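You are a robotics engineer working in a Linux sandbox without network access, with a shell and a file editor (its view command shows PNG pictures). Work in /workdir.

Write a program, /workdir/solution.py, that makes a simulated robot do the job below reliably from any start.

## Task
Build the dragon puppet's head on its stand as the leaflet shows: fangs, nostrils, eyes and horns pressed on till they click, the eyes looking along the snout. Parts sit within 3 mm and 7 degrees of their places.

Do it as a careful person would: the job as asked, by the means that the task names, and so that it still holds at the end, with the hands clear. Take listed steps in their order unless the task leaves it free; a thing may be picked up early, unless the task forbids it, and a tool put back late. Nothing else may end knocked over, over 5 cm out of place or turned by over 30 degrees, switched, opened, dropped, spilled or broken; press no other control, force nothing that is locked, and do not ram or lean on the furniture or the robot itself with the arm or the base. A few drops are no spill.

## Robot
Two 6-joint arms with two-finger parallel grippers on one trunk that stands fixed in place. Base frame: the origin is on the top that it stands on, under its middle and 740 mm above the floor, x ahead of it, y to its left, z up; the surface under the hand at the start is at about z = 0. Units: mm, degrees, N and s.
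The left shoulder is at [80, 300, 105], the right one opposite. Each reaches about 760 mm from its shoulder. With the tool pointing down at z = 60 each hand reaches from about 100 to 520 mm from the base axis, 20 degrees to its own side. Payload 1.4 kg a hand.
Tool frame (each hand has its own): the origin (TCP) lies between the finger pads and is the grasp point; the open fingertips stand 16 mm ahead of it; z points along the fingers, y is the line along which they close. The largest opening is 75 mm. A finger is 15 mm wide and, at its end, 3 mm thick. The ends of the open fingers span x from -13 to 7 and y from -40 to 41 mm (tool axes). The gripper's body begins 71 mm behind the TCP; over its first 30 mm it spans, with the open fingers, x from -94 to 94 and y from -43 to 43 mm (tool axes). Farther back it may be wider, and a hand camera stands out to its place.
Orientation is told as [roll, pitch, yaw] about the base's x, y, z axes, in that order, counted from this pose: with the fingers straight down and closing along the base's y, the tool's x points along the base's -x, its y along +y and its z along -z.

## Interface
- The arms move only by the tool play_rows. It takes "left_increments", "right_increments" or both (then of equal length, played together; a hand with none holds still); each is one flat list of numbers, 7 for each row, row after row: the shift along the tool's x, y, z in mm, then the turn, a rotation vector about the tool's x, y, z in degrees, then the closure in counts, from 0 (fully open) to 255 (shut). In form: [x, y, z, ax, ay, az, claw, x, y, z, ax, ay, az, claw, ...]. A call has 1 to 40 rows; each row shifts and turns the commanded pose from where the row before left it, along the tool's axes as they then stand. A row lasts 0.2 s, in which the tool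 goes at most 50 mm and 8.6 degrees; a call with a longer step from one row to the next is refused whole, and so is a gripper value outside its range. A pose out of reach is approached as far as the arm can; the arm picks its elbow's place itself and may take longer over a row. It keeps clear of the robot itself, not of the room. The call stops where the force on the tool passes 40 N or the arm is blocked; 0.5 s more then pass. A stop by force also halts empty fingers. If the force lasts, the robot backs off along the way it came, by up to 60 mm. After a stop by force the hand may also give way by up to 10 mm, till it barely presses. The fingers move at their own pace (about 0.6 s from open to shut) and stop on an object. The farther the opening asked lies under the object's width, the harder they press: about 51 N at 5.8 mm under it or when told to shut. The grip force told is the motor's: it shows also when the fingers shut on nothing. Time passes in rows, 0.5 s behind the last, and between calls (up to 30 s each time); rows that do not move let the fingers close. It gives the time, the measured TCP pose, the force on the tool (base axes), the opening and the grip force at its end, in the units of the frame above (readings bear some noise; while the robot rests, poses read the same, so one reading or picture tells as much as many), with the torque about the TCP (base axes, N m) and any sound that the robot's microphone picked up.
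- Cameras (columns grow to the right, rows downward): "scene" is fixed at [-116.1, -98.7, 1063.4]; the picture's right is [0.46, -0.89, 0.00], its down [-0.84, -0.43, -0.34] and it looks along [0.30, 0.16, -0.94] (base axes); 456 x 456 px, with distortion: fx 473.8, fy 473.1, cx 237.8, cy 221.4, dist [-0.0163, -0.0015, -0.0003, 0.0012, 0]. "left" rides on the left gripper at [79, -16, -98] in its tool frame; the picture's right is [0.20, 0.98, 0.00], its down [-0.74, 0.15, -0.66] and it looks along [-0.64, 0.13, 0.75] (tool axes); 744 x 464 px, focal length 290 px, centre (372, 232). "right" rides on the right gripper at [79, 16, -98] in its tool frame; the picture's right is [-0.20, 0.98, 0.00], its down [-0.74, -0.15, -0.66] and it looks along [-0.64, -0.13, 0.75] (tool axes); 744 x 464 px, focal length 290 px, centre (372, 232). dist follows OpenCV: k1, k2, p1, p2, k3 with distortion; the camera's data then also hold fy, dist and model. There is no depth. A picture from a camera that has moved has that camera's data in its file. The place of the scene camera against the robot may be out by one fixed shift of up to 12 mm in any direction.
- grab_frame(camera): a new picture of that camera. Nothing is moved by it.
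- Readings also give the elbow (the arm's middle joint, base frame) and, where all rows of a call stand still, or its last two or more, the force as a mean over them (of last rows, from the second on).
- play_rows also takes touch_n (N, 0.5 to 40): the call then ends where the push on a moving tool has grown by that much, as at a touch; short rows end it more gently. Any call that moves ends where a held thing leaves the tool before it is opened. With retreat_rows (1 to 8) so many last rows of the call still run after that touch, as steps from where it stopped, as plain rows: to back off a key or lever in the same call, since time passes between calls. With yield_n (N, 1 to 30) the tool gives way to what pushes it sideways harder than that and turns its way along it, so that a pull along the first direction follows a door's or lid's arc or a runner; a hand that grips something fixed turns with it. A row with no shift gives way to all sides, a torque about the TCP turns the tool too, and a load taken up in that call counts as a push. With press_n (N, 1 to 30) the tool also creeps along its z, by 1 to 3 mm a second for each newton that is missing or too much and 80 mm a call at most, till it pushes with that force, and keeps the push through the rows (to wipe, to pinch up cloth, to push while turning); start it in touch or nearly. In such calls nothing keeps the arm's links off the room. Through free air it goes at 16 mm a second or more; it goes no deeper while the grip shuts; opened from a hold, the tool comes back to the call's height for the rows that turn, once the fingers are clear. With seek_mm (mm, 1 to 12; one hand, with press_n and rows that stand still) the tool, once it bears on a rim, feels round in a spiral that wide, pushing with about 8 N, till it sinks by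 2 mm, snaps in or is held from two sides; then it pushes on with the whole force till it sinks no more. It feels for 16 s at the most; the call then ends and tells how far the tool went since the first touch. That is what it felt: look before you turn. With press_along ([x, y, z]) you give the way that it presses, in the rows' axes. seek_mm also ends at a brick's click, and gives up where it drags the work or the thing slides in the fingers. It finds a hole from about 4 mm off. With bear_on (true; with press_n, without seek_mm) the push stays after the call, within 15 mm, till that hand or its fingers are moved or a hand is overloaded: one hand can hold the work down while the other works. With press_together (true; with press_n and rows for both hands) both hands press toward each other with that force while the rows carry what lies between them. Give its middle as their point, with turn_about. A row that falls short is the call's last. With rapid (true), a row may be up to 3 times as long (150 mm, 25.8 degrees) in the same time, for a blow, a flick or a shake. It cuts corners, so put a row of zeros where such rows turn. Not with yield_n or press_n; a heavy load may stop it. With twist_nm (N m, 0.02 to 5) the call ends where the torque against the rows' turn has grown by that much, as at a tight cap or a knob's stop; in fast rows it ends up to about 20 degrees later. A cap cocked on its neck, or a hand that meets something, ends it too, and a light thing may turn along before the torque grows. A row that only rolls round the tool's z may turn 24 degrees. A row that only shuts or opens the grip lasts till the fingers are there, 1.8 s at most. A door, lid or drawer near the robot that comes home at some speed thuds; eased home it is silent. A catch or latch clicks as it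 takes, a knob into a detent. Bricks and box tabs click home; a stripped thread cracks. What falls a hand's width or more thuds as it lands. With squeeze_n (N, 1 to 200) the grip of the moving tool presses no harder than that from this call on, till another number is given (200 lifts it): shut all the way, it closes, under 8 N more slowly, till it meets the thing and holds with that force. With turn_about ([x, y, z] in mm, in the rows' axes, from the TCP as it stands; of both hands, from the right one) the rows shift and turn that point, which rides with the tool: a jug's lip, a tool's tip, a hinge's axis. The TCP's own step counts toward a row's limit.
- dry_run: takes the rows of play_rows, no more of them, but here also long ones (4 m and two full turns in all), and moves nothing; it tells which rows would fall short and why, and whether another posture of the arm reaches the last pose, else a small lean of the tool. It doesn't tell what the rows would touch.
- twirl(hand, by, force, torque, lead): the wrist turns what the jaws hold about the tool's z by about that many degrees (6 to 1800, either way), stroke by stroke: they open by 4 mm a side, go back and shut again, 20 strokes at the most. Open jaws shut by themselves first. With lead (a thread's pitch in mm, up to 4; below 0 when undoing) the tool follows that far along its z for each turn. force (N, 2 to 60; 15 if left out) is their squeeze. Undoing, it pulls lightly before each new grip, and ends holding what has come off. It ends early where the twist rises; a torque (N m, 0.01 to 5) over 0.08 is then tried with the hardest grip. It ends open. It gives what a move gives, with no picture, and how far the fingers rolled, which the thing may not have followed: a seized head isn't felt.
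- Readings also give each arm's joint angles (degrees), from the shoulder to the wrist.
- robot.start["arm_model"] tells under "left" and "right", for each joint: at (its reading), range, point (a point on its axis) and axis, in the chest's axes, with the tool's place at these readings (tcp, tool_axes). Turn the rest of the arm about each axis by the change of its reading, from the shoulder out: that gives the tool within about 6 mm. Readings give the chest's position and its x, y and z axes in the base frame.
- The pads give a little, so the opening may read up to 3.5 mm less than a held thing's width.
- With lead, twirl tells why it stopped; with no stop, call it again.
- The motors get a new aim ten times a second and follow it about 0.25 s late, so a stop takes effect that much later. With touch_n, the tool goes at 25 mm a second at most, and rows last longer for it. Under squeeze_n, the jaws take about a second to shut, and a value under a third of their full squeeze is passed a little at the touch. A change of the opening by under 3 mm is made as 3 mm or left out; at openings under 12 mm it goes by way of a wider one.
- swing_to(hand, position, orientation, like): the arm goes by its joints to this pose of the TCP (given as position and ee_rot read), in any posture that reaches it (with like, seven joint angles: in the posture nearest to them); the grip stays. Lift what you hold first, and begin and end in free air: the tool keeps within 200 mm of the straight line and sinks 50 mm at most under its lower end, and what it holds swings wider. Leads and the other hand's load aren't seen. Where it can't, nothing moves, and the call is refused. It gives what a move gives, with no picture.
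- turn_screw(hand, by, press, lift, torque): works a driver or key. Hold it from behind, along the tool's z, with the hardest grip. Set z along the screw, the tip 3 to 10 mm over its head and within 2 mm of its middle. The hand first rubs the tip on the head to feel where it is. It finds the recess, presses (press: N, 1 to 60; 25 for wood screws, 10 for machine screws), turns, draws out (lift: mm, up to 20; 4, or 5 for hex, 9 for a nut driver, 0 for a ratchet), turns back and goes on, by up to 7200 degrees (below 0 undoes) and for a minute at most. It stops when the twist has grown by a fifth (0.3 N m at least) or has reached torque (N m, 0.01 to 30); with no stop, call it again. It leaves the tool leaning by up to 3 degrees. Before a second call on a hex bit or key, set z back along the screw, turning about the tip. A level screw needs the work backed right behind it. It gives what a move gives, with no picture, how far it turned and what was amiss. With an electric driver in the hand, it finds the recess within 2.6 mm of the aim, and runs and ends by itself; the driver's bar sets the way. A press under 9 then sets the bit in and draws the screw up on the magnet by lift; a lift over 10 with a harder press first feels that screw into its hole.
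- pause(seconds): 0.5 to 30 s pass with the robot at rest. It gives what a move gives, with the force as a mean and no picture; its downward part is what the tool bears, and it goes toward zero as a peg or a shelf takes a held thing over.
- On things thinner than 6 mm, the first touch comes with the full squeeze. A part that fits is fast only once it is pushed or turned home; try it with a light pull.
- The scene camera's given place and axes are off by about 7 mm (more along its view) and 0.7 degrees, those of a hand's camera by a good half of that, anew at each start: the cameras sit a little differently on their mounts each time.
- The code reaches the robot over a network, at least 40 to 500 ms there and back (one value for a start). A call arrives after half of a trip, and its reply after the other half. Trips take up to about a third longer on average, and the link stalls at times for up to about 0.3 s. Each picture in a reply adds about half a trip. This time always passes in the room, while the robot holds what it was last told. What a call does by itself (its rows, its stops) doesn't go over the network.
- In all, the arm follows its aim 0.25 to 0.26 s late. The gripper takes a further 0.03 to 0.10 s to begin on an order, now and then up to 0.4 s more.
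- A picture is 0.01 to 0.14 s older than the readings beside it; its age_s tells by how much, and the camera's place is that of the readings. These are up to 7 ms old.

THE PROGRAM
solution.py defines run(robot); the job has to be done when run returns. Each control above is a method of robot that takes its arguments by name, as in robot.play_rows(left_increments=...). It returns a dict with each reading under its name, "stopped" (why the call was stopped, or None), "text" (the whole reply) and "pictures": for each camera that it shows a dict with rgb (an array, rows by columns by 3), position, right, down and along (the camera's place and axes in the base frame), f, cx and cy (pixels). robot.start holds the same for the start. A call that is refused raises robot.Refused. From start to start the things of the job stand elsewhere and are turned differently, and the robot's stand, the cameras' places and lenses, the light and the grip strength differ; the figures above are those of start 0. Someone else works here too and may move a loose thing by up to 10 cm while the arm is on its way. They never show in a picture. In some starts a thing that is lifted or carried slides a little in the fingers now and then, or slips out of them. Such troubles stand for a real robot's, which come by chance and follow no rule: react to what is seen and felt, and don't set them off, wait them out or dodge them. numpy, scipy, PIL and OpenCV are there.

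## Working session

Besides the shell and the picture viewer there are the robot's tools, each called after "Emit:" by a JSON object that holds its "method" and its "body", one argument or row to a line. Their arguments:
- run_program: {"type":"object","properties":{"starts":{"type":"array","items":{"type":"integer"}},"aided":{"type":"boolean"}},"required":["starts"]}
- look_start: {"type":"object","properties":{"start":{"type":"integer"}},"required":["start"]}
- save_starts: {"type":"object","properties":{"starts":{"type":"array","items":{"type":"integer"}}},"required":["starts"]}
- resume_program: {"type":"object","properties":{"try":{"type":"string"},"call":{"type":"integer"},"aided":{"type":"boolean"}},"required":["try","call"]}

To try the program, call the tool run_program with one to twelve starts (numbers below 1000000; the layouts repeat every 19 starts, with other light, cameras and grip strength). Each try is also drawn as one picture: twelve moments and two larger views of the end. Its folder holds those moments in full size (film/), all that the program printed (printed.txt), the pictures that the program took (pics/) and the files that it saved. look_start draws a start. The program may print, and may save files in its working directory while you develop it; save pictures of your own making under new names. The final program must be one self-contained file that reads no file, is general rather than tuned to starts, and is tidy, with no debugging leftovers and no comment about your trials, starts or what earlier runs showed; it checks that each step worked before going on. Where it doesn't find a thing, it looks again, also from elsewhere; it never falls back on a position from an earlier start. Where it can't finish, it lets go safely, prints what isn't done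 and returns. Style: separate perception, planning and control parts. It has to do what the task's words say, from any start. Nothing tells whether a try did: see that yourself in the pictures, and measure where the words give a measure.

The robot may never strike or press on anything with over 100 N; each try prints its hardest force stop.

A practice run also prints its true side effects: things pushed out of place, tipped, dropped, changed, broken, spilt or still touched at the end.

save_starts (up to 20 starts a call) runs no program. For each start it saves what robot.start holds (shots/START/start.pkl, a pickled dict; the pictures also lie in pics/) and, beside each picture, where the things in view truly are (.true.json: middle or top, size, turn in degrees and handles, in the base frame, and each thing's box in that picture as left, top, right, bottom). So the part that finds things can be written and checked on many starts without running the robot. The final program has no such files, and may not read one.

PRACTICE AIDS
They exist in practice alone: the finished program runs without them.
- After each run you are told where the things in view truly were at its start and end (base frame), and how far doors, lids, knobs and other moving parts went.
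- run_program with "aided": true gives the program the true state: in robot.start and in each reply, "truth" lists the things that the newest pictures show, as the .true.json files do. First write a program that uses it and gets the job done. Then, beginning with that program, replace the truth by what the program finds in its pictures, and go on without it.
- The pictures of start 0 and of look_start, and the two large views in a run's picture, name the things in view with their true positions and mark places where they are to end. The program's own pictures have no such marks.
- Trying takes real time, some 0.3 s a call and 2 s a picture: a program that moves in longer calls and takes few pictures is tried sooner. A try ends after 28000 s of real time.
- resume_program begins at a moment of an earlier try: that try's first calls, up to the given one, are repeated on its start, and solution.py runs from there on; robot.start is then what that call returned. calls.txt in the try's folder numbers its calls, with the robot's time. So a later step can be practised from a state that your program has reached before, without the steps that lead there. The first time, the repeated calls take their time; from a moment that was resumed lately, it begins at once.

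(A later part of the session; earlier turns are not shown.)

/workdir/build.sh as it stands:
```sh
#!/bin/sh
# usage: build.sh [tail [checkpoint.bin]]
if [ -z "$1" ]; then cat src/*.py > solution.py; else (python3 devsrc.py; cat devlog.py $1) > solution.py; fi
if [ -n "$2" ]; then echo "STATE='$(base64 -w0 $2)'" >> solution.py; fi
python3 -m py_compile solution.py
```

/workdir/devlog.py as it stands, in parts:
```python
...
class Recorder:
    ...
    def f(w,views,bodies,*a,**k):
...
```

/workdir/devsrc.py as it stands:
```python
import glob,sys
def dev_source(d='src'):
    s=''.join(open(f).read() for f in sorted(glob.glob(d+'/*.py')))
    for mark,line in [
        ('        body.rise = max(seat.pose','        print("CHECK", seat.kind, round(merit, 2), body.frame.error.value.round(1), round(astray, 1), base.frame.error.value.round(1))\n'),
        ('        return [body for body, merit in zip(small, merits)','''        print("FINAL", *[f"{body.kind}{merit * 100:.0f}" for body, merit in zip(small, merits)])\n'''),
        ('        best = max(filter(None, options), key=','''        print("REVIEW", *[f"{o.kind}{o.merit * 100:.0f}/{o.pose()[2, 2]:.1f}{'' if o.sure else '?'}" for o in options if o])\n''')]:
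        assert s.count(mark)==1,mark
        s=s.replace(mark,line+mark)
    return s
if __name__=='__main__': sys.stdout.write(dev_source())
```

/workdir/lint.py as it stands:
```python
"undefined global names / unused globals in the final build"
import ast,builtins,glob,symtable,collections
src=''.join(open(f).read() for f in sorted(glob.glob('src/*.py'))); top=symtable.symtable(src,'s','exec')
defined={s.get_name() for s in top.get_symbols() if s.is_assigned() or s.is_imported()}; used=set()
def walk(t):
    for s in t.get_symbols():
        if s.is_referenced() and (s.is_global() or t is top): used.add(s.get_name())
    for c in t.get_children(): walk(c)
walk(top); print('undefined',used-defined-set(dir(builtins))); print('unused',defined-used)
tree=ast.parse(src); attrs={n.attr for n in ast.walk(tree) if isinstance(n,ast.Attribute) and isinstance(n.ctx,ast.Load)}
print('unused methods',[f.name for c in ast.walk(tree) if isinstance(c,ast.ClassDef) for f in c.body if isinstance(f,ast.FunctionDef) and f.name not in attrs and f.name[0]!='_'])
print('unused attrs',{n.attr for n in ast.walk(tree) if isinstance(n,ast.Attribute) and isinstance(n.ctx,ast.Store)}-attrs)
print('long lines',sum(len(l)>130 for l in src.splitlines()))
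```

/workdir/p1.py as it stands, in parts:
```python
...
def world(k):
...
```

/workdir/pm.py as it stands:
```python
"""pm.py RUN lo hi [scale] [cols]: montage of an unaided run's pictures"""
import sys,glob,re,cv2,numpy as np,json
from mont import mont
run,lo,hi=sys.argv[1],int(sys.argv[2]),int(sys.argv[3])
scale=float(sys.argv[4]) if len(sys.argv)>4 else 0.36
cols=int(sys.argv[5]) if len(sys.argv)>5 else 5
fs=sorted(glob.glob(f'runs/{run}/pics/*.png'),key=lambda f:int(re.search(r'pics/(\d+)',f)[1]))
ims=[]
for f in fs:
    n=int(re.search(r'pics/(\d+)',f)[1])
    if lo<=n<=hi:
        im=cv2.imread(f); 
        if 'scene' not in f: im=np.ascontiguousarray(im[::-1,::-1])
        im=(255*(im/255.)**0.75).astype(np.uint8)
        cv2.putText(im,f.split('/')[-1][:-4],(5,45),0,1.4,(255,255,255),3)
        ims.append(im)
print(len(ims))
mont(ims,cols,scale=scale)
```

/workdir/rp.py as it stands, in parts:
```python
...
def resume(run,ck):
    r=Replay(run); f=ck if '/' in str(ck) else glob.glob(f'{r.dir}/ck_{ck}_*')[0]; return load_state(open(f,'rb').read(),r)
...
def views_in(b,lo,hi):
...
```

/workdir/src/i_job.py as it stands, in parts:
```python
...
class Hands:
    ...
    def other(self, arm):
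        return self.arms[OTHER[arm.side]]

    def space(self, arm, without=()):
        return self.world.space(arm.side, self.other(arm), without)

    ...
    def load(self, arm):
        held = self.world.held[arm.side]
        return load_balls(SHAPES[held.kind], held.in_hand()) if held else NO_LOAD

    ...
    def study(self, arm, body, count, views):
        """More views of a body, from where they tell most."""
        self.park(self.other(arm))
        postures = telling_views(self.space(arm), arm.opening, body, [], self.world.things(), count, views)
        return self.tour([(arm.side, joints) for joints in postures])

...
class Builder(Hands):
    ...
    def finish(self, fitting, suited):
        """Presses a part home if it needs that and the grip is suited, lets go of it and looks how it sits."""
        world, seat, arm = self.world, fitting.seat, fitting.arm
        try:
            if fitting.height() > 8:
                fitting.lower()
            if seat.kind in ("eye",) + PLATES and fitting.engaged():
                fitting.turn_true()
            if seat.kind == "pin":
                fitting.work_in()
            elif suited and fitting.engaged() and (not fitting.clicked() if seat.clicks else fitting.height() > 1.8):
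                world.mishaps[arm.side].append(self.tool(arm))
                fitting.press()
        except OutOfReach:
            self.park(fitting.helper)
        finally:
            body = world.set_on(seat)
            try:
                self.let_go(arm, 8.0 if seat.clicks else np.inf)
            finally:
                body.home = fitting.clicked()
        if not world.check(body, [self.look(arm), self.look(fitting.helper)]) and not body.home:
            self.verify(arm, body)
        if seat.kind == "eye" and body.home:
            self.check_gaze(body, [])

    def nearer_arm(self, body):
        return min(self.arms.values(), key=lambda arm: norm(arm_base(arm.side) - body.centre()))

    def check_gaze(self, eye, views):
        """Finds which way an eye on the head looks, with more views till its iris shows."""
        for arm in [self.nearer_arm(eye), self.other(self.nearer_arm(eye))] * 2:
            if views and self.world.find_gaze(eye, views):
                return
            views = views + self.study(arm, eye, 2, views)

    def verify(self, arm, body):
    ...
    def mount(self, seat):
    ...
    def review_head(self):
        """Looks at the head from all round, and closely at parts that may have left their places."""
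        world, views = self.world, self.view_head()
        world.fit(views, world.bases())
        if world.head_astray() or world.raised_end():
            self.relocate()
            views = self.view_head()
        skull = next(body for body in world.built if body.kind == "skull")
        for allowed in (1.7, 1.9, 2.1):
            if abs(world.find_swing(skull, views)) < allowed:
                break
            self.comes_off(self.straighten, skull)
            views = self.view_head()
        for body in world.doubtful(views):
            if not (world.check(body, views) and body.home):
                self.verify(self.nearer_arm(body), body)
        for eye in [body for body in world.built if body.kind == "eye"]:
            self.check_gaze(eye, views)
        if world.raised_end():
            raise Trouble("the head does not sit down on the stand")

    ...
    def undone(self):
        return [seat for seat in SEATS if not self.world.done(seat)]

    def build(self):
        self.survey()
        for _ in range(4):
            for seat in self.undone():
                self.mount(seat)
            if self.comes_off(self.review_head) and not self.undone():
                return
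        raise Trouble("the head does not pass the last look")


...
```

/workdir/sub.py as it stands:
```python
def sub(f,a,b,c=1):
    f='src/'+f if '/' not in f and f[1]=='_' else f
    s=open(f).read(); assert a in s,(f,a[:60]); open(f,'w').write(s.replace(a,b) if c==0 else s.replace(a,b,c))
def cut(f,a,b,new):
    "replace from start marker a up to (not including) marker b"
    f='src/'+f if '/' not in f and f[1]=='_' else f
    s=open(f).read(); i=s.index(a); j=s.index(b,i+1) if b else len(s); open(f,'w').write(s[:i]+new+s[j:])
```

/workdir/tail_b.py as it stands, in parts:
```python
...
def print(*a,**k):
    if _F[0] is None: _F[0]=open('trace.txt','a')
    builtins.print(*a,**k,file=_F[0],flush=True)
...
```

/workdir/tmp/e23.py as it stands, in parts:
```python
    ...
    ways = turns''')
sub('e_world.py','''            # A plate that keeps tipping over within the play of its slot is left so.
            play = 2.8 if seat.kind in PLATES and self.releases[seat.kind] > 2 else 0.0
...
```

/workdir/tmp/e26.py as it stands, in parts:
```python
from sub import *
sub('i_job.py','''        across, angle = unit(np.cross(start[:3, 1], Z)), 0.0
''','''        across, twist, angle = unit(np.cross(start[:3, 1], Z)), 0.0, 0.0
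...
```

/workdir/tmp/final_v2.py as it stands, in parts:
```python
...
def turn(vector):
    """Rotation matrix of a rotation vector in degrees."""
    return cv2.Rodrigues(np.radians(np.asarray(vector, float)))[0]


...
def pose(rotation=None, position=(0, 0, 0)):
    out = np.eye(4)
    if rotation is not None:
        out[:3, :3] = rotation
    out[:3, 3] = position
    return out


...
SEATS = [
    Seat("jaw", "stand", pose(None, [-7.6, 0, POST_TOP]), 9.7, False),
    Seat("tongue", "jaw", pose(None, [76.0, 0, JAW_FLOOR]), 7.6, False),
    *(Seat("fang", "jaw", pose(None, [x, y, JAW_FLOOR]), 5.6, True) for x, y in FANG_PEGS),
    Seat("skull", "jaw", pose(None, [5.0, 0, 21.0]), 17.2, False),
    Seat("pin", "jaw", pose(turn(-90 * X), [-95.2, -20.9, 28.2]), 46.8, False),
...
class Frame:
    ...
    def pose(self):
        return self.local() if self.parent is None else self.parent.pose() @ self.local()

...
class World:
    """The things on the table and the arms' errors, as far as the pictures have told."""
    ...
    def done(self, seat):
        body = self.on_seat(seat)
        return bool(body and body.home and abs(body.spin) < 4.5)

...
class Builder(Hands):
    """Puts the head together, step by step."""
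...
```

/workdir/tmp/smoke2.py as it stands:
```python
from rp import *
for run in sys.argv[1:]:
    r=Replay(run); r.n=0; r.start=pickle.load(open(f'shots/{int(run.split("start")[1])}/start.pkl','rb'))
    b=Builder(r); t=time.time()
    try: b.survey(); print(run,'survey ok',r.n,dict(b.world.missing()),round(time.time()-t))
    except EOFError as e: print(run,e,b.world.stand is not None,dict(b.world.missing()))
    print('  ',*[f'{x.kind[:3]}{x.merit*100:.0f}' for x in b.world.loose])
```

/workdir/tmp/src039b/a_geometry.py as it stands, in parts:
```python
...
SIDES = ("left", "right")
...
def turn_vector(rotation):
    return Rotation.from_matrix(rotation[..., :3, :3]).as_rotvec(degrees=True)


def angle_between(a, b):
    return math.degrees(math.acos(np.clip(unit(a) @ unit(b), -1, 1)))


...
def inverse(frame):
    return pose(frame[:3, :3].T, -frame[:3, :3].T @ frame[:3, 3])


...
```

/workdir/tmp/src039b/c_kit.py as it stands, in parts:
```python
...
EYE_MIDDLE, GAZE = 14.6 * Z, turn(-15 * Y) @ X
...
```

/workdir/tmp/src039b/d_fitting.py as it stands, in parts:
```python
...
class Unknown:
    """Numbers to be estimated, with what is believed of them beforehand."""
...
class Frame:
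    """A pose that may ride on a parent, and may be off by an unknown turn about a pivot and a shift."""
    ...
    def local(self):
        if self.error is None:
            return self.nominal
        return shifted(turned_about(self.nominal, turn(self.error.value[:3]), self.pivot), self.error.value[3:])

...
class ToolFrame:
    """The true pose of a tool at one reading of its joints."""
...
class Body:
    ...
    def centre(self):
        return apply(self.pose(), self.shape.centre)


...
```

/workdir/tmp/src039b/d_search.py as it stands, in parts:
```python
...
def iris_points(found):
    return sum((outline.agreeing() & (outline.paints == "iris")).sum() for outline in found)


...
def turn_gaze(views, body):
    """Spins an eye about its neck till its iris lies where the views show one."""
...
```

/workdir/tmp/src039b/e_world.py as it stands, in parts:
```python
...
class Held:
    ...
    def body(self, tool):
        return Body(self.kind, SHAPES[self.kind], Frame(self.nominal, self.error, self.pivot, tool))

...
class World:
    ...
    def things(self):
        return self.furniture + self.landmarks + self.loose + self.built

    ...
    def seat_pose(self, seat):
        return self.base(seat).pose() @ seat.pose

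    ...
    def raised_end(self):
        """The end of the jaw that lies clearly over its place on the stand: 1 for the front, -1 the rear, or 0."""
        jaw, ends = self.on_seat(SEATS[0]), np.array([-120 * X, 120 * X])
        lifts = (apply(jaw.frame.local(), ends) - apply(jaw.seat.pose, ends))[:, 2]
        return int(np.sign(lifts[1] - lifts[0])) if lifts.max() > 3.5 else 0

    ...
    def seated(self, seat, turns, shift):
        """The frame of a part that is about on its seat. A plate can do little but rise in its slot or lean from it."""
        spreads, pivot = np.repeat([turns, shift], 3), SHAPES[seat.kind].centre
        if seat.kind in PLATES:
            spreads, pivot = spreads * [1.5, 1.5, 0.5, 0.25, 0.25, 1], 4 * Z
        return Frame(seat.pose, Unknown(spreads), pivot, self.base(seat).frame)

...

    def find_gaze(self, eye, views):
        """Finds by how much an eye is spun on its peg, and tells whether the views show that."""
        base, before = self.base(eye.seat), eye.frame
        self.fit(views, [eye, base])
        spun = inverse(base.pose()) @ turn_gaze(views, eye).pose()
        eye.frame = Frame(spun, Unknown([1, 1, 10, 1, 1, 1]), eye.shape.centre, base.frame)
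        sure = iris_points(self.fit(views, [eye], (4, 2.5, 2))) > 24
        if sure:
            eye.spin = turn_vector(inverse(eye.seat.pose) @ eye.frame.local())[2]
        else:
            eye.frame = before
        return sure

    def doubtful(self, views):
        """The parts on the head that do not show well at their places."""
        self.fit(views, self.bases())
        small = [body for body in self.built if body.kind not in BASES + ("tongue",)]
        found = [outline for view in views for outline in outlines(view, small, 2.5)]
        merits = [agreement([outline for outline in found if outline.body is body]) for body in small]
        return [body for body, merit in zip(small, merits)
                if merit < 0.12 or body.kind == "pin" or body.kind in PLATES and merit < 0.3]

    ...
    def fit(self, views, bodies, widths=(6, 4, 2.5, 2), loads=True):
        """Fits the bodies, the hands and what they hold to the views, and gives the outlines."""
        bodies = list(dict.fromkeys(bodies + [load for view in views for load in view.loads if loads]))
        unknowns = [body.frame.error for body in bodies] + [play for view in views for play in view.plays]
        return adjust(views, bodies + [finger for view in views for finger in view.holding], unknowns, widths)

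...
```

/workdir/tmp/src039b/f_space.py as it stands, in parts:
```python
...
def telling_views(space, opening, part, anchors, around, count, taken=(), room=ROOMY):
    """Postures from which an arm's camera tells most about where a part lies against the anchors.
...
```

```bash
cd /workdir && python3 - <<'EOF'
from sub import *
sub('i_job.py','''        if seat.kind == "eye" and body.home:
            self.check_gaze(body, [])
''','''        if seat.kind == "eye" and body.home:
            self.check_eyes([])
''')
sub('i_job.py','''        """Finds which way an eye on the head looks, with more views till its iris shows."""
        for arm in [self.nearer_arm(eye), self.other(self.nearer_arm(eye))] * 2:
            if views and self.world.find_gaze(eye, views):
                return
            views = views + self.study(arm, eye, 2, views)
''','''        """Finds which way an eye on the head looks, adding to the views till its iris shows."""
        for arm in [self.nearer_arm(eye), self.other(self.nearer_arm(eye))] * 2:
            if views and self.world.find_gaze(eye, views):
                return
            views += self.study(arm, eye, 2, views)

    def check_eyes(self, views):
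        for eye in [body for body in reversed(self.world.built) if body.kind == "eye"]:
            self.check_gaze(eye, views)
''')
sub('i_job.py','''        for eye in [body for body in world.built if body.kind == "eye"]:
            self.check_gaze(eye, views)
        if world.raised_end():''','''        self.check_eyes(views)
        if world.raised_end():''')
sub('i_job.py','''            for seat in self.undone():
                self.mount(seat)
''','''            while self.undone():
                self.mount(self.undone()[0])
''')
EOF
head -3 runs/039_start2009/calls.txt; awk '{print $4}' runs/039_start2009/calls.txt | sort | uniq -c; ls runs/039_start2009/pics/*.png | sed 's/.*\///' | sort -n | tail -1; python3 pm.py 039_start2009 330 640 0.2 8
```

```text
1 5.4 s play_rows
2 10.2 s play_rows
3 14.4 s play_rows
     21 dry_run
    509 grab_frame
   1094 play_rows
1697_right.png
80
```

View /workdir/tmp/a.png

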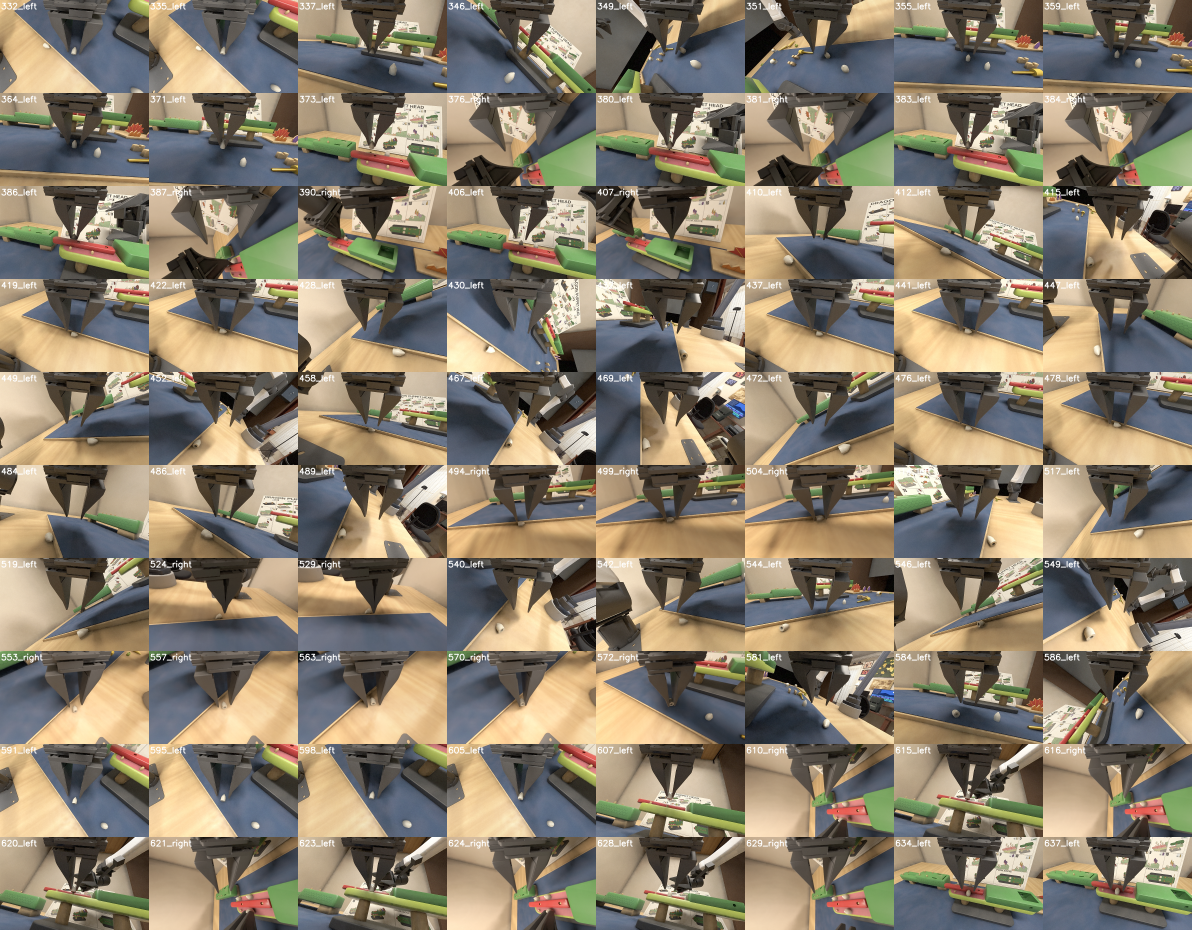

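```bash
cd /workdir && cat tail_b.py > tail_m.py && cat >> tail_m.py <<'EOF'
_EYES=[s for s in SEATS if s.kind=='eye']; _TRUE=[s.pose.copy() for s in _EYES]
for s,a in zip(_EYES,(-57,130)): s.pose[:]=s.pose@pose(turn(a*Z))
_set_on=World.set_on
def set_on(w,seat):
    for s,t in zip(_EYES,_TRUE):
        if s is seat: s.pose[:]=t
    return _set_on(w,seat)
World.set_on=set_on
Builder.undone=lambda b:[s for s in SEATS if s.kind in ('jaw','skull','crest','eye') and not b.world.done(s)]
Builder.review_head=lambda b:None
EOF
./build.sh && python3 lint.py && rm -rf tmp/src040 && cp -r src tmp/src040 && ./build.sh tail_m.py
```

```text
undefined set()
unused {'run', 'finger_shape'}
unused methods []
unused attrs set()
long lines 0
```

Emit:
{"method": "run_program", "body": {
  "starts": [2,15,0],
  "aided": true
}}

```text
start 2: the program ran to its end; ended at 1514 s after 553 calls; force stops 0; side effects: none; picture: runs/040_start2/film.png
truly, at the start (base frame, mm): lower jaw middle [345.0, 472.0, 28.0], turned -90.0 degrees; red tongue middle [216.0, 524.0, 14.0], turned 165.0 degrees; dragon skull middle [440.0, 479.0, 44.0], turned -90.0 degrees; yellow locking pin middle [298.0, 55.0, 15.0], turned 4.0 degrees; orange snout crest middle [410.0, -45.0, 31.0], turned -90.0 degrees; red neck frill middle [465.0, -95.0, 48.0], turned -90.0 degrees; purple ear middle [410.0, -120.0, 36.0], turned -90.0 degrees; purple ear middle [410.0, -170.0, 36.0], turned -90.0 degrees; white fang middle [188.0, 443.0, 6.0], turned 30.0 degrees; white fang middle [275.0, 457.0, 15.0], turned 83.0 degrees; white fang middle [215.0, 96.0, 15.0], turned -24.0 degrees; lime nostril middle [298.0, -140.0, 15.0], turned -81.0 degrees; round eye middle [211.0, -283.0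, 12.0], turned 159.0 degrees; yellow horn middle [155.0, -26.0, 6.0], turned -178.0 degrees; lime nostril middle [345.0, -37.0, 15.0], turned 94.0 degrees; round eye middle [102.0, -82.0, 13.0], turned 31.0 degrees
truly, at the end (base frame, mm): lower jaw middle [370.0, 187.0, 83.0], turned -90.0 degrees; red tongue middle [216.0, 524.0, 14.0], turned 165.0 degrees; dragon skull middle [368.0, 191.0, 117.0], turned -89.0 degrees; yellow locking pin middle [298.0, 55.0, 15.0], turned 4.0 degrees; orange snout crest middle [367.0, 252.0, 133.0], turned -89.0 degrees; white fang middle [188.0, 443.0, 6.0], turned 30.0 degrees; white fang middle [246.0, 101.0, 15.0], turned 23.0 degrees; white fang middle [275.0, 457.0, 15.0], turned 83.0 degrees; white fang middle [215.0, 96.0, 15.0], turned -24.0 degrees; round eye middle [353.0, 191.0, 155.0], turned -89.0 degrees; round eye middle [383.0, 191.0, 155.0], turned -90.0 degrees
ja42 sk50 cr91 ey97 ey173 ey52 undone: 28min

start 15: the program ran to its end; ended at 1118 s after 479 calls; force stops 0; side effects: none; picture: runs/040_start15/film.png
truly, at the start (base frame, mm): lower jaw middle [368.0, 229.0, 28.0], turned -81.0 degrees; red tongue middle [255.0, 225.0, 14.0], turned -90.0 degrees; dragon skull middle [475.0, 182.0, 43.0], turned 83.0 degrees; yellow locking pin middle [269.0, -289.0, 15.0], turned 156.0 degrees; orange snout crest middle [410.0, -345.0, 31.0], turned -90.0 degrees; red neck frill middle [465.0, -395.0, 48.0], turned -90.0 degrees; purple ear middle [410.0, -420.0, 36.0], turned -90.0 degrees; purple ear middle [410.0, -470.0, 36.0], turned -90.0 degrees; white fang middle [224.0, 93.0, 15.0], turned 30.0 degrees; white fang middle [289.0, 152.0, 15.0], turned -29.0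 degrees; white fang middle [193.0, -197.0, 6.0], turned -70.0 degrees; white fang middle [218.0, -160.0, 15.0], turned 80.0 degrees; lime nostril middle [202.0, -485.0, 15.0], turned -162.0 degrees; round eye middle [206.0, -286.0, 22.0], turned -54.0 degrees; yellow horn middle [386.0, -506.0, 15.0], turned -23.0 degrees; round eye middle [188.0, -380.0, 13.0], turned -180.0 degrees
truly, at the end (base frame, mm): lower jaw middle [370.0, -113.0, 83.0], turned -90.0 degrees; red tongue middle [255.0, 225.0, 14.0], turned -90.0 degrees; dragon skull middle [371.0, -109.0, 117.0], turned -91.0 degrees; yellow locking pin middle [269.0, -289.0, 15.0], turned 156.0 degrees; orange snout crest middle [372.0, -48.0, 133.0], turned -91.0 degrees; red neck frill middle [465.0, -395.0, 48.0], turned -90.0 degrees; purple ear middle [410.0, -420.0, 36.0], turned -90.0 degrees; purple ear middle [410.0, -470.0, 36.0], turned -90.0 degrees; white fang middle [224.0, 93.0, 15.0], turned 30.0 degrees; white fang middle [290.0, 152.0, 15.0], turned -29.0 degrees; white fang middle [193.0, -197.0, 6.0], turned -70.0 degrees; white fang middle [218.0, -160.0, 15.0], turned 80.0 degrees; lime nostril middle [202.0, -485.0, 15.0], turned -162.0 degrees; round eye middle [356.0, -109.0, 155.0], turned -92.0 degrees; yellow horn middle [386.0, -506.0, 15.0], turned -23.0 degrees; lime nostril middle [121.0, -424.0, 6.0], turned 159.0 degrees
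ja49 sk78 cr58 ey106 ey139 undone: 22min

start 0: the program ran to its end; ended at 1197 s after 487 calls; force stops 0; side effects: none; picture: runs/040_start0/film.png
truly, at the start (base frame, mm): lower jaw middle [345.0, 372.0, 28.0], turned -90.0 degrees; red tongue middle [198.0, 429.0, 14.0], turned -120.0 degrees; dragon skull middle [440.0, 379.0, 44.0], turned -90.0 degrees; yellow locking pin middle [328.0, -61.0, 15.0], turned -108.0 degrees; orange snout crest middle [410.0, -145.0, 31.0], turned -90.0 degrees; red neck frill middle [465.0, -195.0, 48.0], turned -90.0 degrees; purple ear middle [410.0, -220.0, 36.0], turned -90.0 degrees; purple ear middle [410.0, -270.0, 36.0], turned -90.0 degrees; white fang middle [298.0, 338.0, 15.0], turned -34.0 degrees; white fang middle [217.0, 43.0, 15.0], turned 46.0 degrees; white fang middle [208.0, 295.0, 15.0], turned -4.0 degrees; lime nostril middle [151.0, -183.0, 6.0], turned 71.0 degrees; round eye middle [358.0, -363.0, 13.0], turned 84.0 degrees; yellow horn middle [295.0, -100.0, 15.0], turned 65.0 degrees; lime nostril middle [328.0, -162.0, 15.0], turned 37.0 degrees; round eye middle [338.0, -268.0, 22.0], turned -21.0 degrees
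truly, at the end (base frame, mm): lower jaw middle [370.0, 86.0, 83.0], turned -90.0 degrees; red tongue middle [197.0, 429.0, 14.0], turned -120.0 degrees; dragon skull middle [369.0, 90.0, 117.0], turned -90.0 degrees; yellow locking pin middle [328.0, -61.0, 15.0], turned -108.0 degrees; orange snout crest middle [369.0, 152.0, 133.0], turned -90.0 degrees; red neck frill middle [465.0, -195.0, 48.0], turned -90.0 degrees; purple ear middle [410.0, -220.0, 36.0], turned -90.0 degrees; purple ear middle [410.0, -270.0, 36.0], turned -90.0 degrees; white fang middle [298.0, 338.0, 15.0], turned -34.0 degrees; white fang middle [515.0, 383.0, 6.0], turned -98.0 degrees; white fang middle [217.0, 43.0, 15.0], turned 46.0 degrees; white fang middle [208.0, 295.0, 15.0], turned -4.0 degrees; lime nostril middle [151.0, -183.0, 6.0], turned 71.0 degrees; round eye middle [384.0, 90.0, 155.0], turned -92.0 degrees; yellow horn middle [295.0, -100.0, 15.0], turned 65.0 degrees; lime nostril middle [328.0, -162.0, 15.0], turned 37.0 degrees
ja50 sk47 cr76 ey122 ey144 undone: 23min
```

```bash
cd /workdir && ./build.sh && for s in 2 15 0; do echo == $s; grep -n -E "eye|GAZE|turned|anew|EVENT" runs/040_start$s/trace.txt | cut -c1-170 | tail -42; done
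```

```text
== 2
41:[312] GAZE False 0.0 2
42:[317] GAZE False 0.0 4
43:[322] GAZE False 0.0 6
44:REVIEW eye61/-0.9 eye60/-0.9 fang9/1.0
45:[334] eye right ground 7.1 lean 30 47 w 23.8 37.8 at [ 206. -286.   26.] to [229. -77.  22.]
46:REVIEW eye47/0.2 eye33/1.0? fang33/1.0
47:[365] eye right seat 1.1 lean 4 79 w 23.8 37.8 at [231. -79.  18.] to [349. 192. 142.]
53:[399]   turned [-0.2 -0.3  1.3] [-0.8 -0.6 -0.5] F [-1. -0.  0.] 
54:CHECK eye 0.27 [ 1.8  0.3  0.   0.2 -0.4  1.2] 1.7 [-0.4 -0.1  0.8 -0.4  1.7 -0.5]
55:[409] GAZE True 128.9 2
56:[409] eye left seat 2.1 lean 11 11 w 23.8 32.8 at [348. 192. 144.] to [348. 192. 143.]
57:[424]   turned [0.8 0.6 2.6] [ 0.2  0.1 -0.2] F [-0.  0.  0.] 
60:CHECK eye 0.32 [-0.   0.2 -0.2  0.3 -0.2  0.3] 0.5 [-0.3 -0.1  1.  -0.4  1.6  0.1]
61:[439] GAZE True 83.3 2
62:[439] GAZE False 0.0 2
63:[443] GAZE True -59.0 4
64:[443] eye left seat 3.8 lean 13 13 w 23.8 37.8 at [348. 192. 143.] to [348. 192. 143.]
65:[454]   turned [1.1 0.3 0.4] [-0.3  0.3 -0. ] F [-1. -1. -1.] CLICK
66:CHECK eye 0.27 [0.3 0.2 0.1 0.7 0.  0.4] 0.8 [ 0.1 -0.2  0.3 -0.   1.2  0.2]
67:[463] GAZE True 39.6 2
68:[463] GAZE False -59.0 2
69:[467] GAZE False -59.0 4
70:[472] GAZE False -59.0 6
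71:[477] GAZE True -59.2 8
72:[477] eye left seat 3.4 lean 21 21 w 23.8 32.8 at [349. 193. 142.] to [349. 193. 142.]
73:[487]   turned [ 1.2 -0.7 -0.2] [-0.3  0.2  0.1] F [ 0. -1. -1.] CLICK
74:CHECK eye 0.42 [ 0.   0.  -0.2 -0.4  0.5  0.6] 0.9 [ 0.1 -0.   0.   0.9  1.1  0.2]
75:[496] GAZE True 2.3 2
76:[496] GAZE False -59.2 2
77:[500] GAZE True -59.3 4
78:[500] eye left seat 1.6 lean 19 19 w 23.8 37.8 at [379. 193. 143.] to [379. 193. 143.]
79:[511]   turned [-0.4  1.   1.1] [ 0.1  0.3 -0.8] F [0. 0. 0.] CLICK
80:CHECK eye 0.23 [0.2 0.  0.1 0.1 0.  0.4] 0.5 [-0.2 -0.2  1.2  0.2  1.7  0.1]
81:[520] GAZE False 0.0 2
82:[525] GAZE False 0.0 4
83:[531] GAZE True -16.8 6
84:[531] GAZE True -0.0 6
85:[531] eye left seat 1.4 lean 19 19 w 23.8 37.8 at [378. 193. 143.] to [378. 193. 143.]
86:[543]   turned [0.  0.3 0.5] [ 0.2  0.1 -0.4] F [-2.  0.  1.] CLICK
87:CHECK eye 0.1 [ 0.1 -0.1  0.  -0.1  0.  -0.1] 0.1 [-0.4 -0.   1.4  0.1  1.5 -0.1]
88:[552] GAZE True 1.4 2
89:[552] GAZE True 0.3 2
== 15
31:[226]   turned [ 0.5 -0.3  0.6] [-0.2 -1.1 -0.2] F [1. 1. 0.] 
33:REVIEW eye47/1.0 eye47/1.0 fang17/1.0
34:[241] eye right seat 2.2 lean 19 19 w 23.8 32.8 at [ 201. -380.    1.] to [ 396. -108.  142.]
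39:[265]   turned [-0.3 -1.1  1.5] [-0.5 -0.3 -1.1] F [1. 1. 3.] 
42:CHECK eye 0.17 [-0.6  0.1  0.1 -0.5 -0.5  0.5] 1.0 [-0.1 -0.4 -0.1  0.4 -0.2 -0.5]
43:[280] GAZE False 0.0 2
44:[285] GAZE True -57.1 4
45:[285] eye right seat 3.0 lean 17 17 w 23.8 37.8 at [ 396. -107.  143.] to [ 396. -107.  142.]
46:[304]   turned [-1.2 -0.2  0.1] [ 0.2 -0.  -0.5] F [-1.  0. -1.] CLICK
47:CHECK eye 0.14 [ 0.2 -0.1  0.2  0.5 -0.5 -0.7] 1.0 [ 0.4 -0.3  0.7 -1.5  0.   0.1]
48:[313] GAZE True -15.0 2
49:[313] eye right seat 2.0 lean 19 19 w 23.8 37.8 at [ 396. -108.  143.] to [ 396. -108.  143.]
50:[329]   turned [-0.8  2.1  1.1] [ 0.3  0.1 -0.3] F [ 0.  0. -1.] CLICK
51:CHECK eye 0.2 [ 0.3  0.2 -0.8  0.4  0.6  0.9] 1.3 [ 0.3 -0.2  1.  -1.7  0.6  0.1]
52:[338] GAZE True -0.1 2
53:REVIEW eye62/1.0 eye62/1.0 fang26/1.0
54:[346] eye right seat 0.7 lean 19 19 w 23.8 37.8 at [ 218. -286.   10.] to [ 365. -109.  143.]
59:[385]   turned [ 0.1 -0.2  1.4] [-0.   0.2 -0.1] F [1. 1. 2.] 
62:CHECK eye 0.42 [ 0.1  0.3  0.1 -0.3  0.6  0.7] 1.0 [ 0.4 -0.2  1.  -1.3  0.7  0.4]
63:[400] GAZE True 132.2 2
64:[400] GAZE True -0.2 2
65:[400] eye right seat 4.5 lean 62 61 w 23.8 37.8 at [ 365. -109.  144.] to [ 365. -109.  143.]
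66:[413]   turned [ 1.2  0.6 -0.4] [-0.5  0.3  0.4] F [ 0. -1. -0.] CLICK
67:CHECK eye 0.08 [-0.3 -0.2  0.1 -2.8  2.5  1. ] 4.0 [ 0.4 -0.3 -0.2 -0.6  0.5  0.2]
68:[422] GAZE True 89.3 2
69:[422] GAZE False -0.2 2
70:[426] GAZE True 0.0 4
71:[426] eye right seat 4.5 lean 63 62 w 23.8 37.8 at [ 366. -108.  144.] to [ 366. -108.  143.]
72:[441]   turned [-0.1 -0.3 -0.3] [ 0.7  0.5 -0.2] F [ 1. -1. -0.] CLICK
73:CHECK eye 0.16 [-1.3 -0.1  1.2  1.8  2.6  0.5] 3.6 [ 0.6 -0.2 -0.9 -0.6  0.2 -0. ]
74:[450] GAZE True 43.4 2
75:[450] GAZE True -0.3 2
76:[450] eye right seat 4.4 lean 65 64 w 23.8 37.8 at [ 366. -108.  143.] to [ 366. -108.  143.]
77:[468]   turned [-0.6 -0.3 -0.2] [ 0.8 -0.6 -1. ] F [ 0. -0.  0.] CLICK
78:CHECK eye 0.3 [ 0.8  0.4 -0.4  1.1  0.8 -0.2] 1.4 [ 0.5 -0.3 -0.9 -0.8 -0.5  0.1]
79:[477] GAZE True -0.1 2
80:[477] GAZE True -0.5 2
== 0
26:[214]   turned [ 0.1 -0.1  0.3] [ 0.1  0.  -0.1] F [1. 0. 2.] 
28:REVIEW eye53/1.0 eye52/1.0 fang17/1.0
29:[228] eye right seat 1.1 lean 39 39 w 23.8 37.8 at [ 359. -356.    1.] to [380. 100. 141.]
34:[271]   turned [ 0.3 -0.4  1.2] [-0.1 -0.7  0.1] F [ 0. -1. -0.] 
35:CHECK eye 0.27 [-0.3  0.1 -1.1  0.1 -0.3  1.3] 1.5 [-0.7 -0.2 -0.1 -0.5 -0.1 -0.1]
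36:[281] GAZE False 0.0 2
37:[286] GAZE False 0.0 4
38:[291] GAZE True -56.2 6
39:[291] eye left seat 1.6 lean 18 18 w 23.8 37.8 at [380.  99. 143.] to [380.  99. 142.]
40:[308]   turned [-1.1 -0.4  2.1] [ 0.1 -0.1 -0.3] F [ 0. -1.  1.] 
43:CHECK eye 0.08 [-0.1 -0.1  0.1 -1.7  0.1 -0.4] 1.7 [-0.6 -0.3 -0.1 -0.6  0.6  0.4]
44:[323] GAZE True -13.2 2
45:[323] eye left seat 1.9 lean 17 17 w 23.8 32.8 at [380. 100. 142.] to [380. 100. 142.]
46:[333]   turned [1.7 2.4 1.9] [ 0.8 -0.5 -0.1] F [ 1. -0. -0.] CLICK
47:CHECK eye 0.5 [ 0.4 -0.  -0.4  1.5  0.1  1.5] 2.2 [-1.  -0.   1.2 -1.2  1.7 -0.3]
48:[342] GAZE True -1.3 2
49:REVIEW eye48/1.0 eye47/1.0 fang24/1.0
50:[350] eye right seat 1.1 lean 44 43 w 23.8 37.8 at [ 336. -261.    8.] to [349.  99. 142.]
55:[383]   turned [-0.2  0.1  1.4] [0.5 0.  1.4] F [1. 1. 1.] 
56:CHECK eye 0.27 [ 0.2 -0.7  0.4  0.2 -0.1  1.3] 1.5 [-0.5 -0.3  1.  -1.1  2.2 -0.2]
57:[393] GAZE False 0.0 2
58:[398] GAZE True 131.1 4
59:[398] eye left seat 2.7 lean 20 20 w 23.8 37.8 at [349.  99. 143.] to [349.  99. 142.]
60:[416]   turned [0.8 1.3 2.7] [ 0.2 -0.1  0. ] F [-1.  0.  1.] 
63:CHECK eye 0.39 [0.3 0.  0.  0.2 0.6 0.8] 1.0 [-0.5 -0.3  0.8 -0.3  1.5  0.5]
64:[430] GAZE True 86.9 2
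65:[430] GAZE True -2.3 2
66:[430] eye right seat 4.4 lean 60 60 w 23.8 37.8 at [349.  99. 143.] to [349.  99. 142.]
67:[443]   turned [-0.7  3.1 -1.1] [0.6 0.5 0.3] F [ 0. -1.  0.] CLICK
68:CHECK eye 0.17 [ 0.2  0.6 -2.2  0.6  1.2  0.1] 1.8 [-0.7 -0.5  0.3 -1.5  2.3 -0.3]
69:[453] GAZE True 41.1 2
70:[453] GAZE True -2.2 2
71:[453] eye right seat 4.1 lean 65 65 w 23.8 37.8 at [349.  99. 142.] to [349.  99. 142.]
72:[471]   turned [-1.1 -1.1 -1.6] [ 0.6  0.  -0.1] F [ 2. -1.  1.] CLICK
73:CHECK eye 0.18 [ 0.2  0.4  0.2 -3.2 -1.   0.7] 3.5 [-0.6 -0.5 -0.2 -1.7  2.3 -0.4]
74:[482] GAZE True 1.0 2
75:[482] GAZE False -2.2 2
76:[486] GAZE True -0.6 4
```

```bash
cd /workdir && cat tr.py; export OMP_NUM_THREADS=1 OPENBLAS_NUM_THREADS=1; python3 - <<'EOF'
import pickle
for s in (2,15,0):
    log=pickle.load(open(f'runs/040_start{s}/log.pkl','rb')); last=None; print('==',s)
    seen={}
    for i,(n,k,d) in enumerate(log):
        for t in d.get('truth') or []:
            if 'eye' in t.get('name','') and t['middle'][2]>150 and t['middle'][2]<158:
                key=t['middle'][0]>369; v=round(t.get('turn',t.get('turned',0)))
                if key not in seen or abs(seen[key]-v)>1: print(i,'far' if key else 'near',[round(x,1) for x in t['middle']],v,end=' | '); seen[key]=v
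    print()
EOF
```

```text
"tr.py RUN lo hi kind.. : the truth of some kinds, one line for each change"
import sys; from lg import *
log,first=load(sys.argv[1]); lo,hi=int(sys.argv[2]),int(sys.argv[3]); kinds=sys.argv[4:]; st={}; last=None
for i,(name,k,r) in enumerate(log,first+1):
    if not lo<=i<=hi: continue
    T=r.get('truth') or []; T=T['things'] if isinstance(T,dict) else T
    for kind in kinds:
        s=' '.join(f"{','.join(str(int(c)) for c in t['centre'])}y{t.get('yaw',t.get('turn')):.0f}t{t.get('tilt')}" for t in T if kind in t['name'])
        if s: st[kind]=s
    line=' | '.join(st.get(k,'-') for k in kinds)
    if line!=last: print(i,line); last=line
== 2Traceback (most recent call last):
  File "<stdin>", line 7, in <module>
KeyError: 'middle'
```

```bash
cd /workdir && grep -n "^def telling_views" -A48 src/f_space.py; for s in 2 15 0; do python3 tr.py 040_start$s 440 600 eye | tail -3 | cut -c1-150; done
```

```text
279:def telling_views(space, opening, part, anchors, around, count, taken=(), room=ROOMY):
280-    """Postures from which an arm's camera tells most about where a part lies against the anchors.
281-
282-    around lists all bodies that may be in the way, and taken the views that there are already.
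283-    """
284-    errors, shape = space.errors, part.shape
285-    keys = apply(part.pose(), shape.points[shape.points[:, 2] < 12] if anchors else shape.points)
286-    origin = keys.mean(0)
287-    levers = np.concatenate([np.cross(np.eye(3), (keys - origin)[:, None]), np.tile(np.eye(3), (len(keys), 1, 1))], 1)
288-    worth = (levers @ levers.transpose(0, 2, 1)).mean(0) + np.diag([40.0] * 3 + [0.0] * 3)
289-    placed = [(body.shape, body.pose()) for body in around]
290-
291-    def gain(view, placed):
292-        own = telling(view, [part], placed, origin)
293-        rest = telling(view, anchors, placed, origin) + np.diag([0.004 ** -2] * 3 + [0.7 ** -2] * 3)
294-        return own - own @ np.linalg.solve(own + rest, own)
295-
296-    known = np.diag([0.08 ** -2] * 3 + [3.0 ** -2] * 3)
297-    known = known + sum(gain(view, [(body.shape, body.pose()) for body in view.bodies]) for view in taken)
298-    near = 95 + 0.4 * shape.radius
299-    joints, cameras = (found[:700] for found in viewpoints(errors, origin[None], (near, near + 130), 8, 20000))
300-    clear = np.nonzero(space.clearance(joints, opening) > room)[0][:70]
301-    gains = []
302-    for camera in cameras[clear]:
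303-        hand = hand_bodies(Frame(camera @ inverse(errors.mount)), opening)
304-        view = View(BLANK, 290.0, (372, 232), Frame(camera))
305-        gains.append(gain(view, placed + [(body.shape, body.pose()) for body in hand]))
306-    postures = []
307-    while gains and len(postures) < count:
308-        best = int(np.argmin([np.trace(worth @ np.linalg.inv(known + each)) for each in gains]))
309-        postures.append(joints[clear[best]])
310-        known = known + gains[best]
311-        apart = norm(cameras[clear, :3, 3] - cameras[clear[best], :3, 3]) > 50
312-        clear, gains = clear[apart], list(itertools.compress(gains, apart))
313-    return postures
542 353,191,155y-89t0 383,191,155y-106t0
543 353,191,155y-89t0 383,191,155y-89t0
544 353,191,155y-89t0 383,191,155y-90t0
467 356,-109,155y-74t0 386,-109,155y-92t0
468 355,-109,155y-92t1 385,-110,156y-92t1
470 356,-109,155y-92t0 386,-110,155y-92t0
476 384,90,155y-92t0 354,90,155y-89t0
479 384,90,155y-92t0
482 384,90,155y-92t0 354,90,155y-89t0
```

```bash
cd /workdir && export OMP_NUM_THREADS=1 OPENBLAS_NUM_THREADS=1 && python3 - <<'EOF'
from sub import *
cut('e_world.py','    def find_gaze','    def doubtful','''    def find_gaze(self, eye, views):
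        """Finds by how much an eye is spun on its peg, and tells whether the views show that.

        If they do not, its iris is taken to be where they have not looked, so that the next views go there.
        """
        base = self.base(eye.seat)
        self.fit(views, [eye, base])
        spun = inverse(base.pose()) @ turn_gaze(views, eye).pose()
        eye.frame = Frame(spun, Unknown([1, 1, 10, 1, 1, 1]), eye.shape.centre, base.frame)
        sure = iris_points(self.fit(views, [eye], (4, 2.5, 2))) > 24
        if sure:
            eye.spin = turn_vector(inverse(eye.seat.pose) @ eye.frame.local())[2]
        return sure

''')
cut('i_job.py','    def check_gaze','    def check_eyes','''    def check_gaze(self, eye, views):
        """Finds which way an eye on the head looks, adding to the views till its iris shows."""
        arms = [self.nearer_arm(eye), self.other(self.nearer_arm(eye))] * 2
        while not (views and self.world.find_gaze(eye, views)) and arms:
            views += self.study(arms.pop(0), eye, 2, views)

''')
EOF
cat > tmp/g2.py <<'EOF'
from rp import *
for run,ck,lo,hi,true in (('040_start2',None,308,312,-59),('040_start2',None,308,317,-59),('040_start2',None,308,322,-59),('040_start2',None,308,327,-59),('040_start0',None,277,281,-56),('040_start0',None,277,286,-56),('040_start15',None,276,280,-57),('040_start0',None,389,393,131)):
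    cks=sorted(int(f.split('ck_')[1].split('_')[0]) for f in glob.glob(f'runs/{run}/ck_*'))
    c=min(k for k in cks if k>=hi)
    b,_=resume(run,c); w=b.world; r=b.rig.robot
    eye=[x for x in w.built if x.kind=='eye'][-1]; eye.frame=w.seated(eye.seat,1.0,1.0)
    r.n=lo-6; views=views_in(b,lo,hi)
    sure=w.find_gaze(eye,views); guess=turn_vector(inverse(eye.seat.pose)@eye.frame.local())[2]
    gaze=(w.seat_pose(eye.seat)@pose(turn(true*Z)))[:3,:3]@GAZE
    out=[]
    for keep in (1,0):
        if not keep: eye.frame=w.seated(eye.seat,1.0,1.0)
        for side in SIDES:
            arm=b.arms[side]
            ps=telling_views(w.space(side),arm.opening,eye,[],w.things(),2,views)
            cams=[ToolFrame(w.errors[side],j,0.0).pose()@w.errors[side].mount for j in ps]
            out.append(f"{'guess' if keep else 'old'} {side[0]} "+','.join(f'{angle_between(c[:3,3]-eye.centre(),gaze):.0f}' for c in cams))
    print(run,len(views),sure,round(guess),'seen at',[round(angle_between(v.eye()-eye.centre(),gaze)) for v in views],*out,sep=' | ',flush=True)
EOF
PYTHONPATH=.:$PYTHONPATH python3 tmp/g2.py
```

```text
040_start2 | 3 | False | -105 | seen at | [126, 136, 115] | guess l 56,122 | guess r 59,102 | old l 100,102 | old r 121,122
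040_start2 | 5 | False | -78 | seen at | [126, 136, 116, 111, 113] | guess l 56,122 | guess r 59,99 | old l 46,100 | old r 121,141
040_start2 | 7 | False | -51 | seen at | [126, 136, 116, 111, 113, 87, 98] | guess l 56,67 | guess r 59,116 | old l 100,102 | old r 142,122
040_start2 | 9 | False | -54 | seen at | [126, 136, 116, 111, 113, 87, 98, 117, 87] | guess l 56,67 | guess r 59,99 | old l 46,102 | old r 142,121
040_start0 | 2 | False | -55 | seen at | [81, 123] | guess l 66,107 | guess r 73,143 | old l 78,143 | old r 134,57
040_start0 | 4 | False | -58 | seen at | [81, 123, 149, 127] | guess l 66,37 | guess r 73,66 | old l 78,56 | old r 57,87
040_start15 | 3 | False | -67 | seen at | [73, 105, 107] | guess l 52,132 | guess r 53,118 | old l 36,91 | old r 113,118
040_start0 | 2 | False | 127 | seen at | [126, 92] | guess l 2,28 | guess r 33,8 | old l 77,24 | old r 10,60
```

```bash
cd /workdir && export OMP_NUM_THREADS=1 OPENBLAS_NUM_THREADS=1 && ./build.sh && python3 lint.py && cp solution.py tmp/final_v3.py && rm -rf tmp/src041 && cp -r src tmp/src041 && diff tmp/final_v2.py solution.py | grep -c '^[<>]' && grep -n -E "open\(|pickle|truth|import " solution.py && tail -12 solution.py && PYTHONPATH=.:$PYTHONPATH python3 tmp/smoke2.py 032_start3
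```

```text
undefined set()
unused {'run', 'finger_shape'}
unused methods []
unused attrs set()
long lines 0
62
6:import collections
7:import contextlib
8:import functools
9:import itertools
10:import math
11:import re
13:import cv2
14:import numpy as np
15:from scipy.spatial import ConvexHull, cKDTree
16:from scipy.spatial.transform import Rotation
        raise Trouble("the head does not pass the last look")


def run(robot):
    builder = Builder(robot)
    try:
        builder.build()
        print("The head is built.")
    except SETBACKS as trouble:
        undone = ", ".join(seat.kind for seat in builder.undone()) or "the last check"
        print(f"Giving up: {trouble}. Not done: {undone}.")
    builder.leave()
032_start3 survey ok 47 {} 79
   sku70 jaw75 ton91 fri60 cre76 ear87 ear86 hor84 hor81 pin63 nos76 nos53 fan84 fan75 fan74 fan64 eye53 eye51
```

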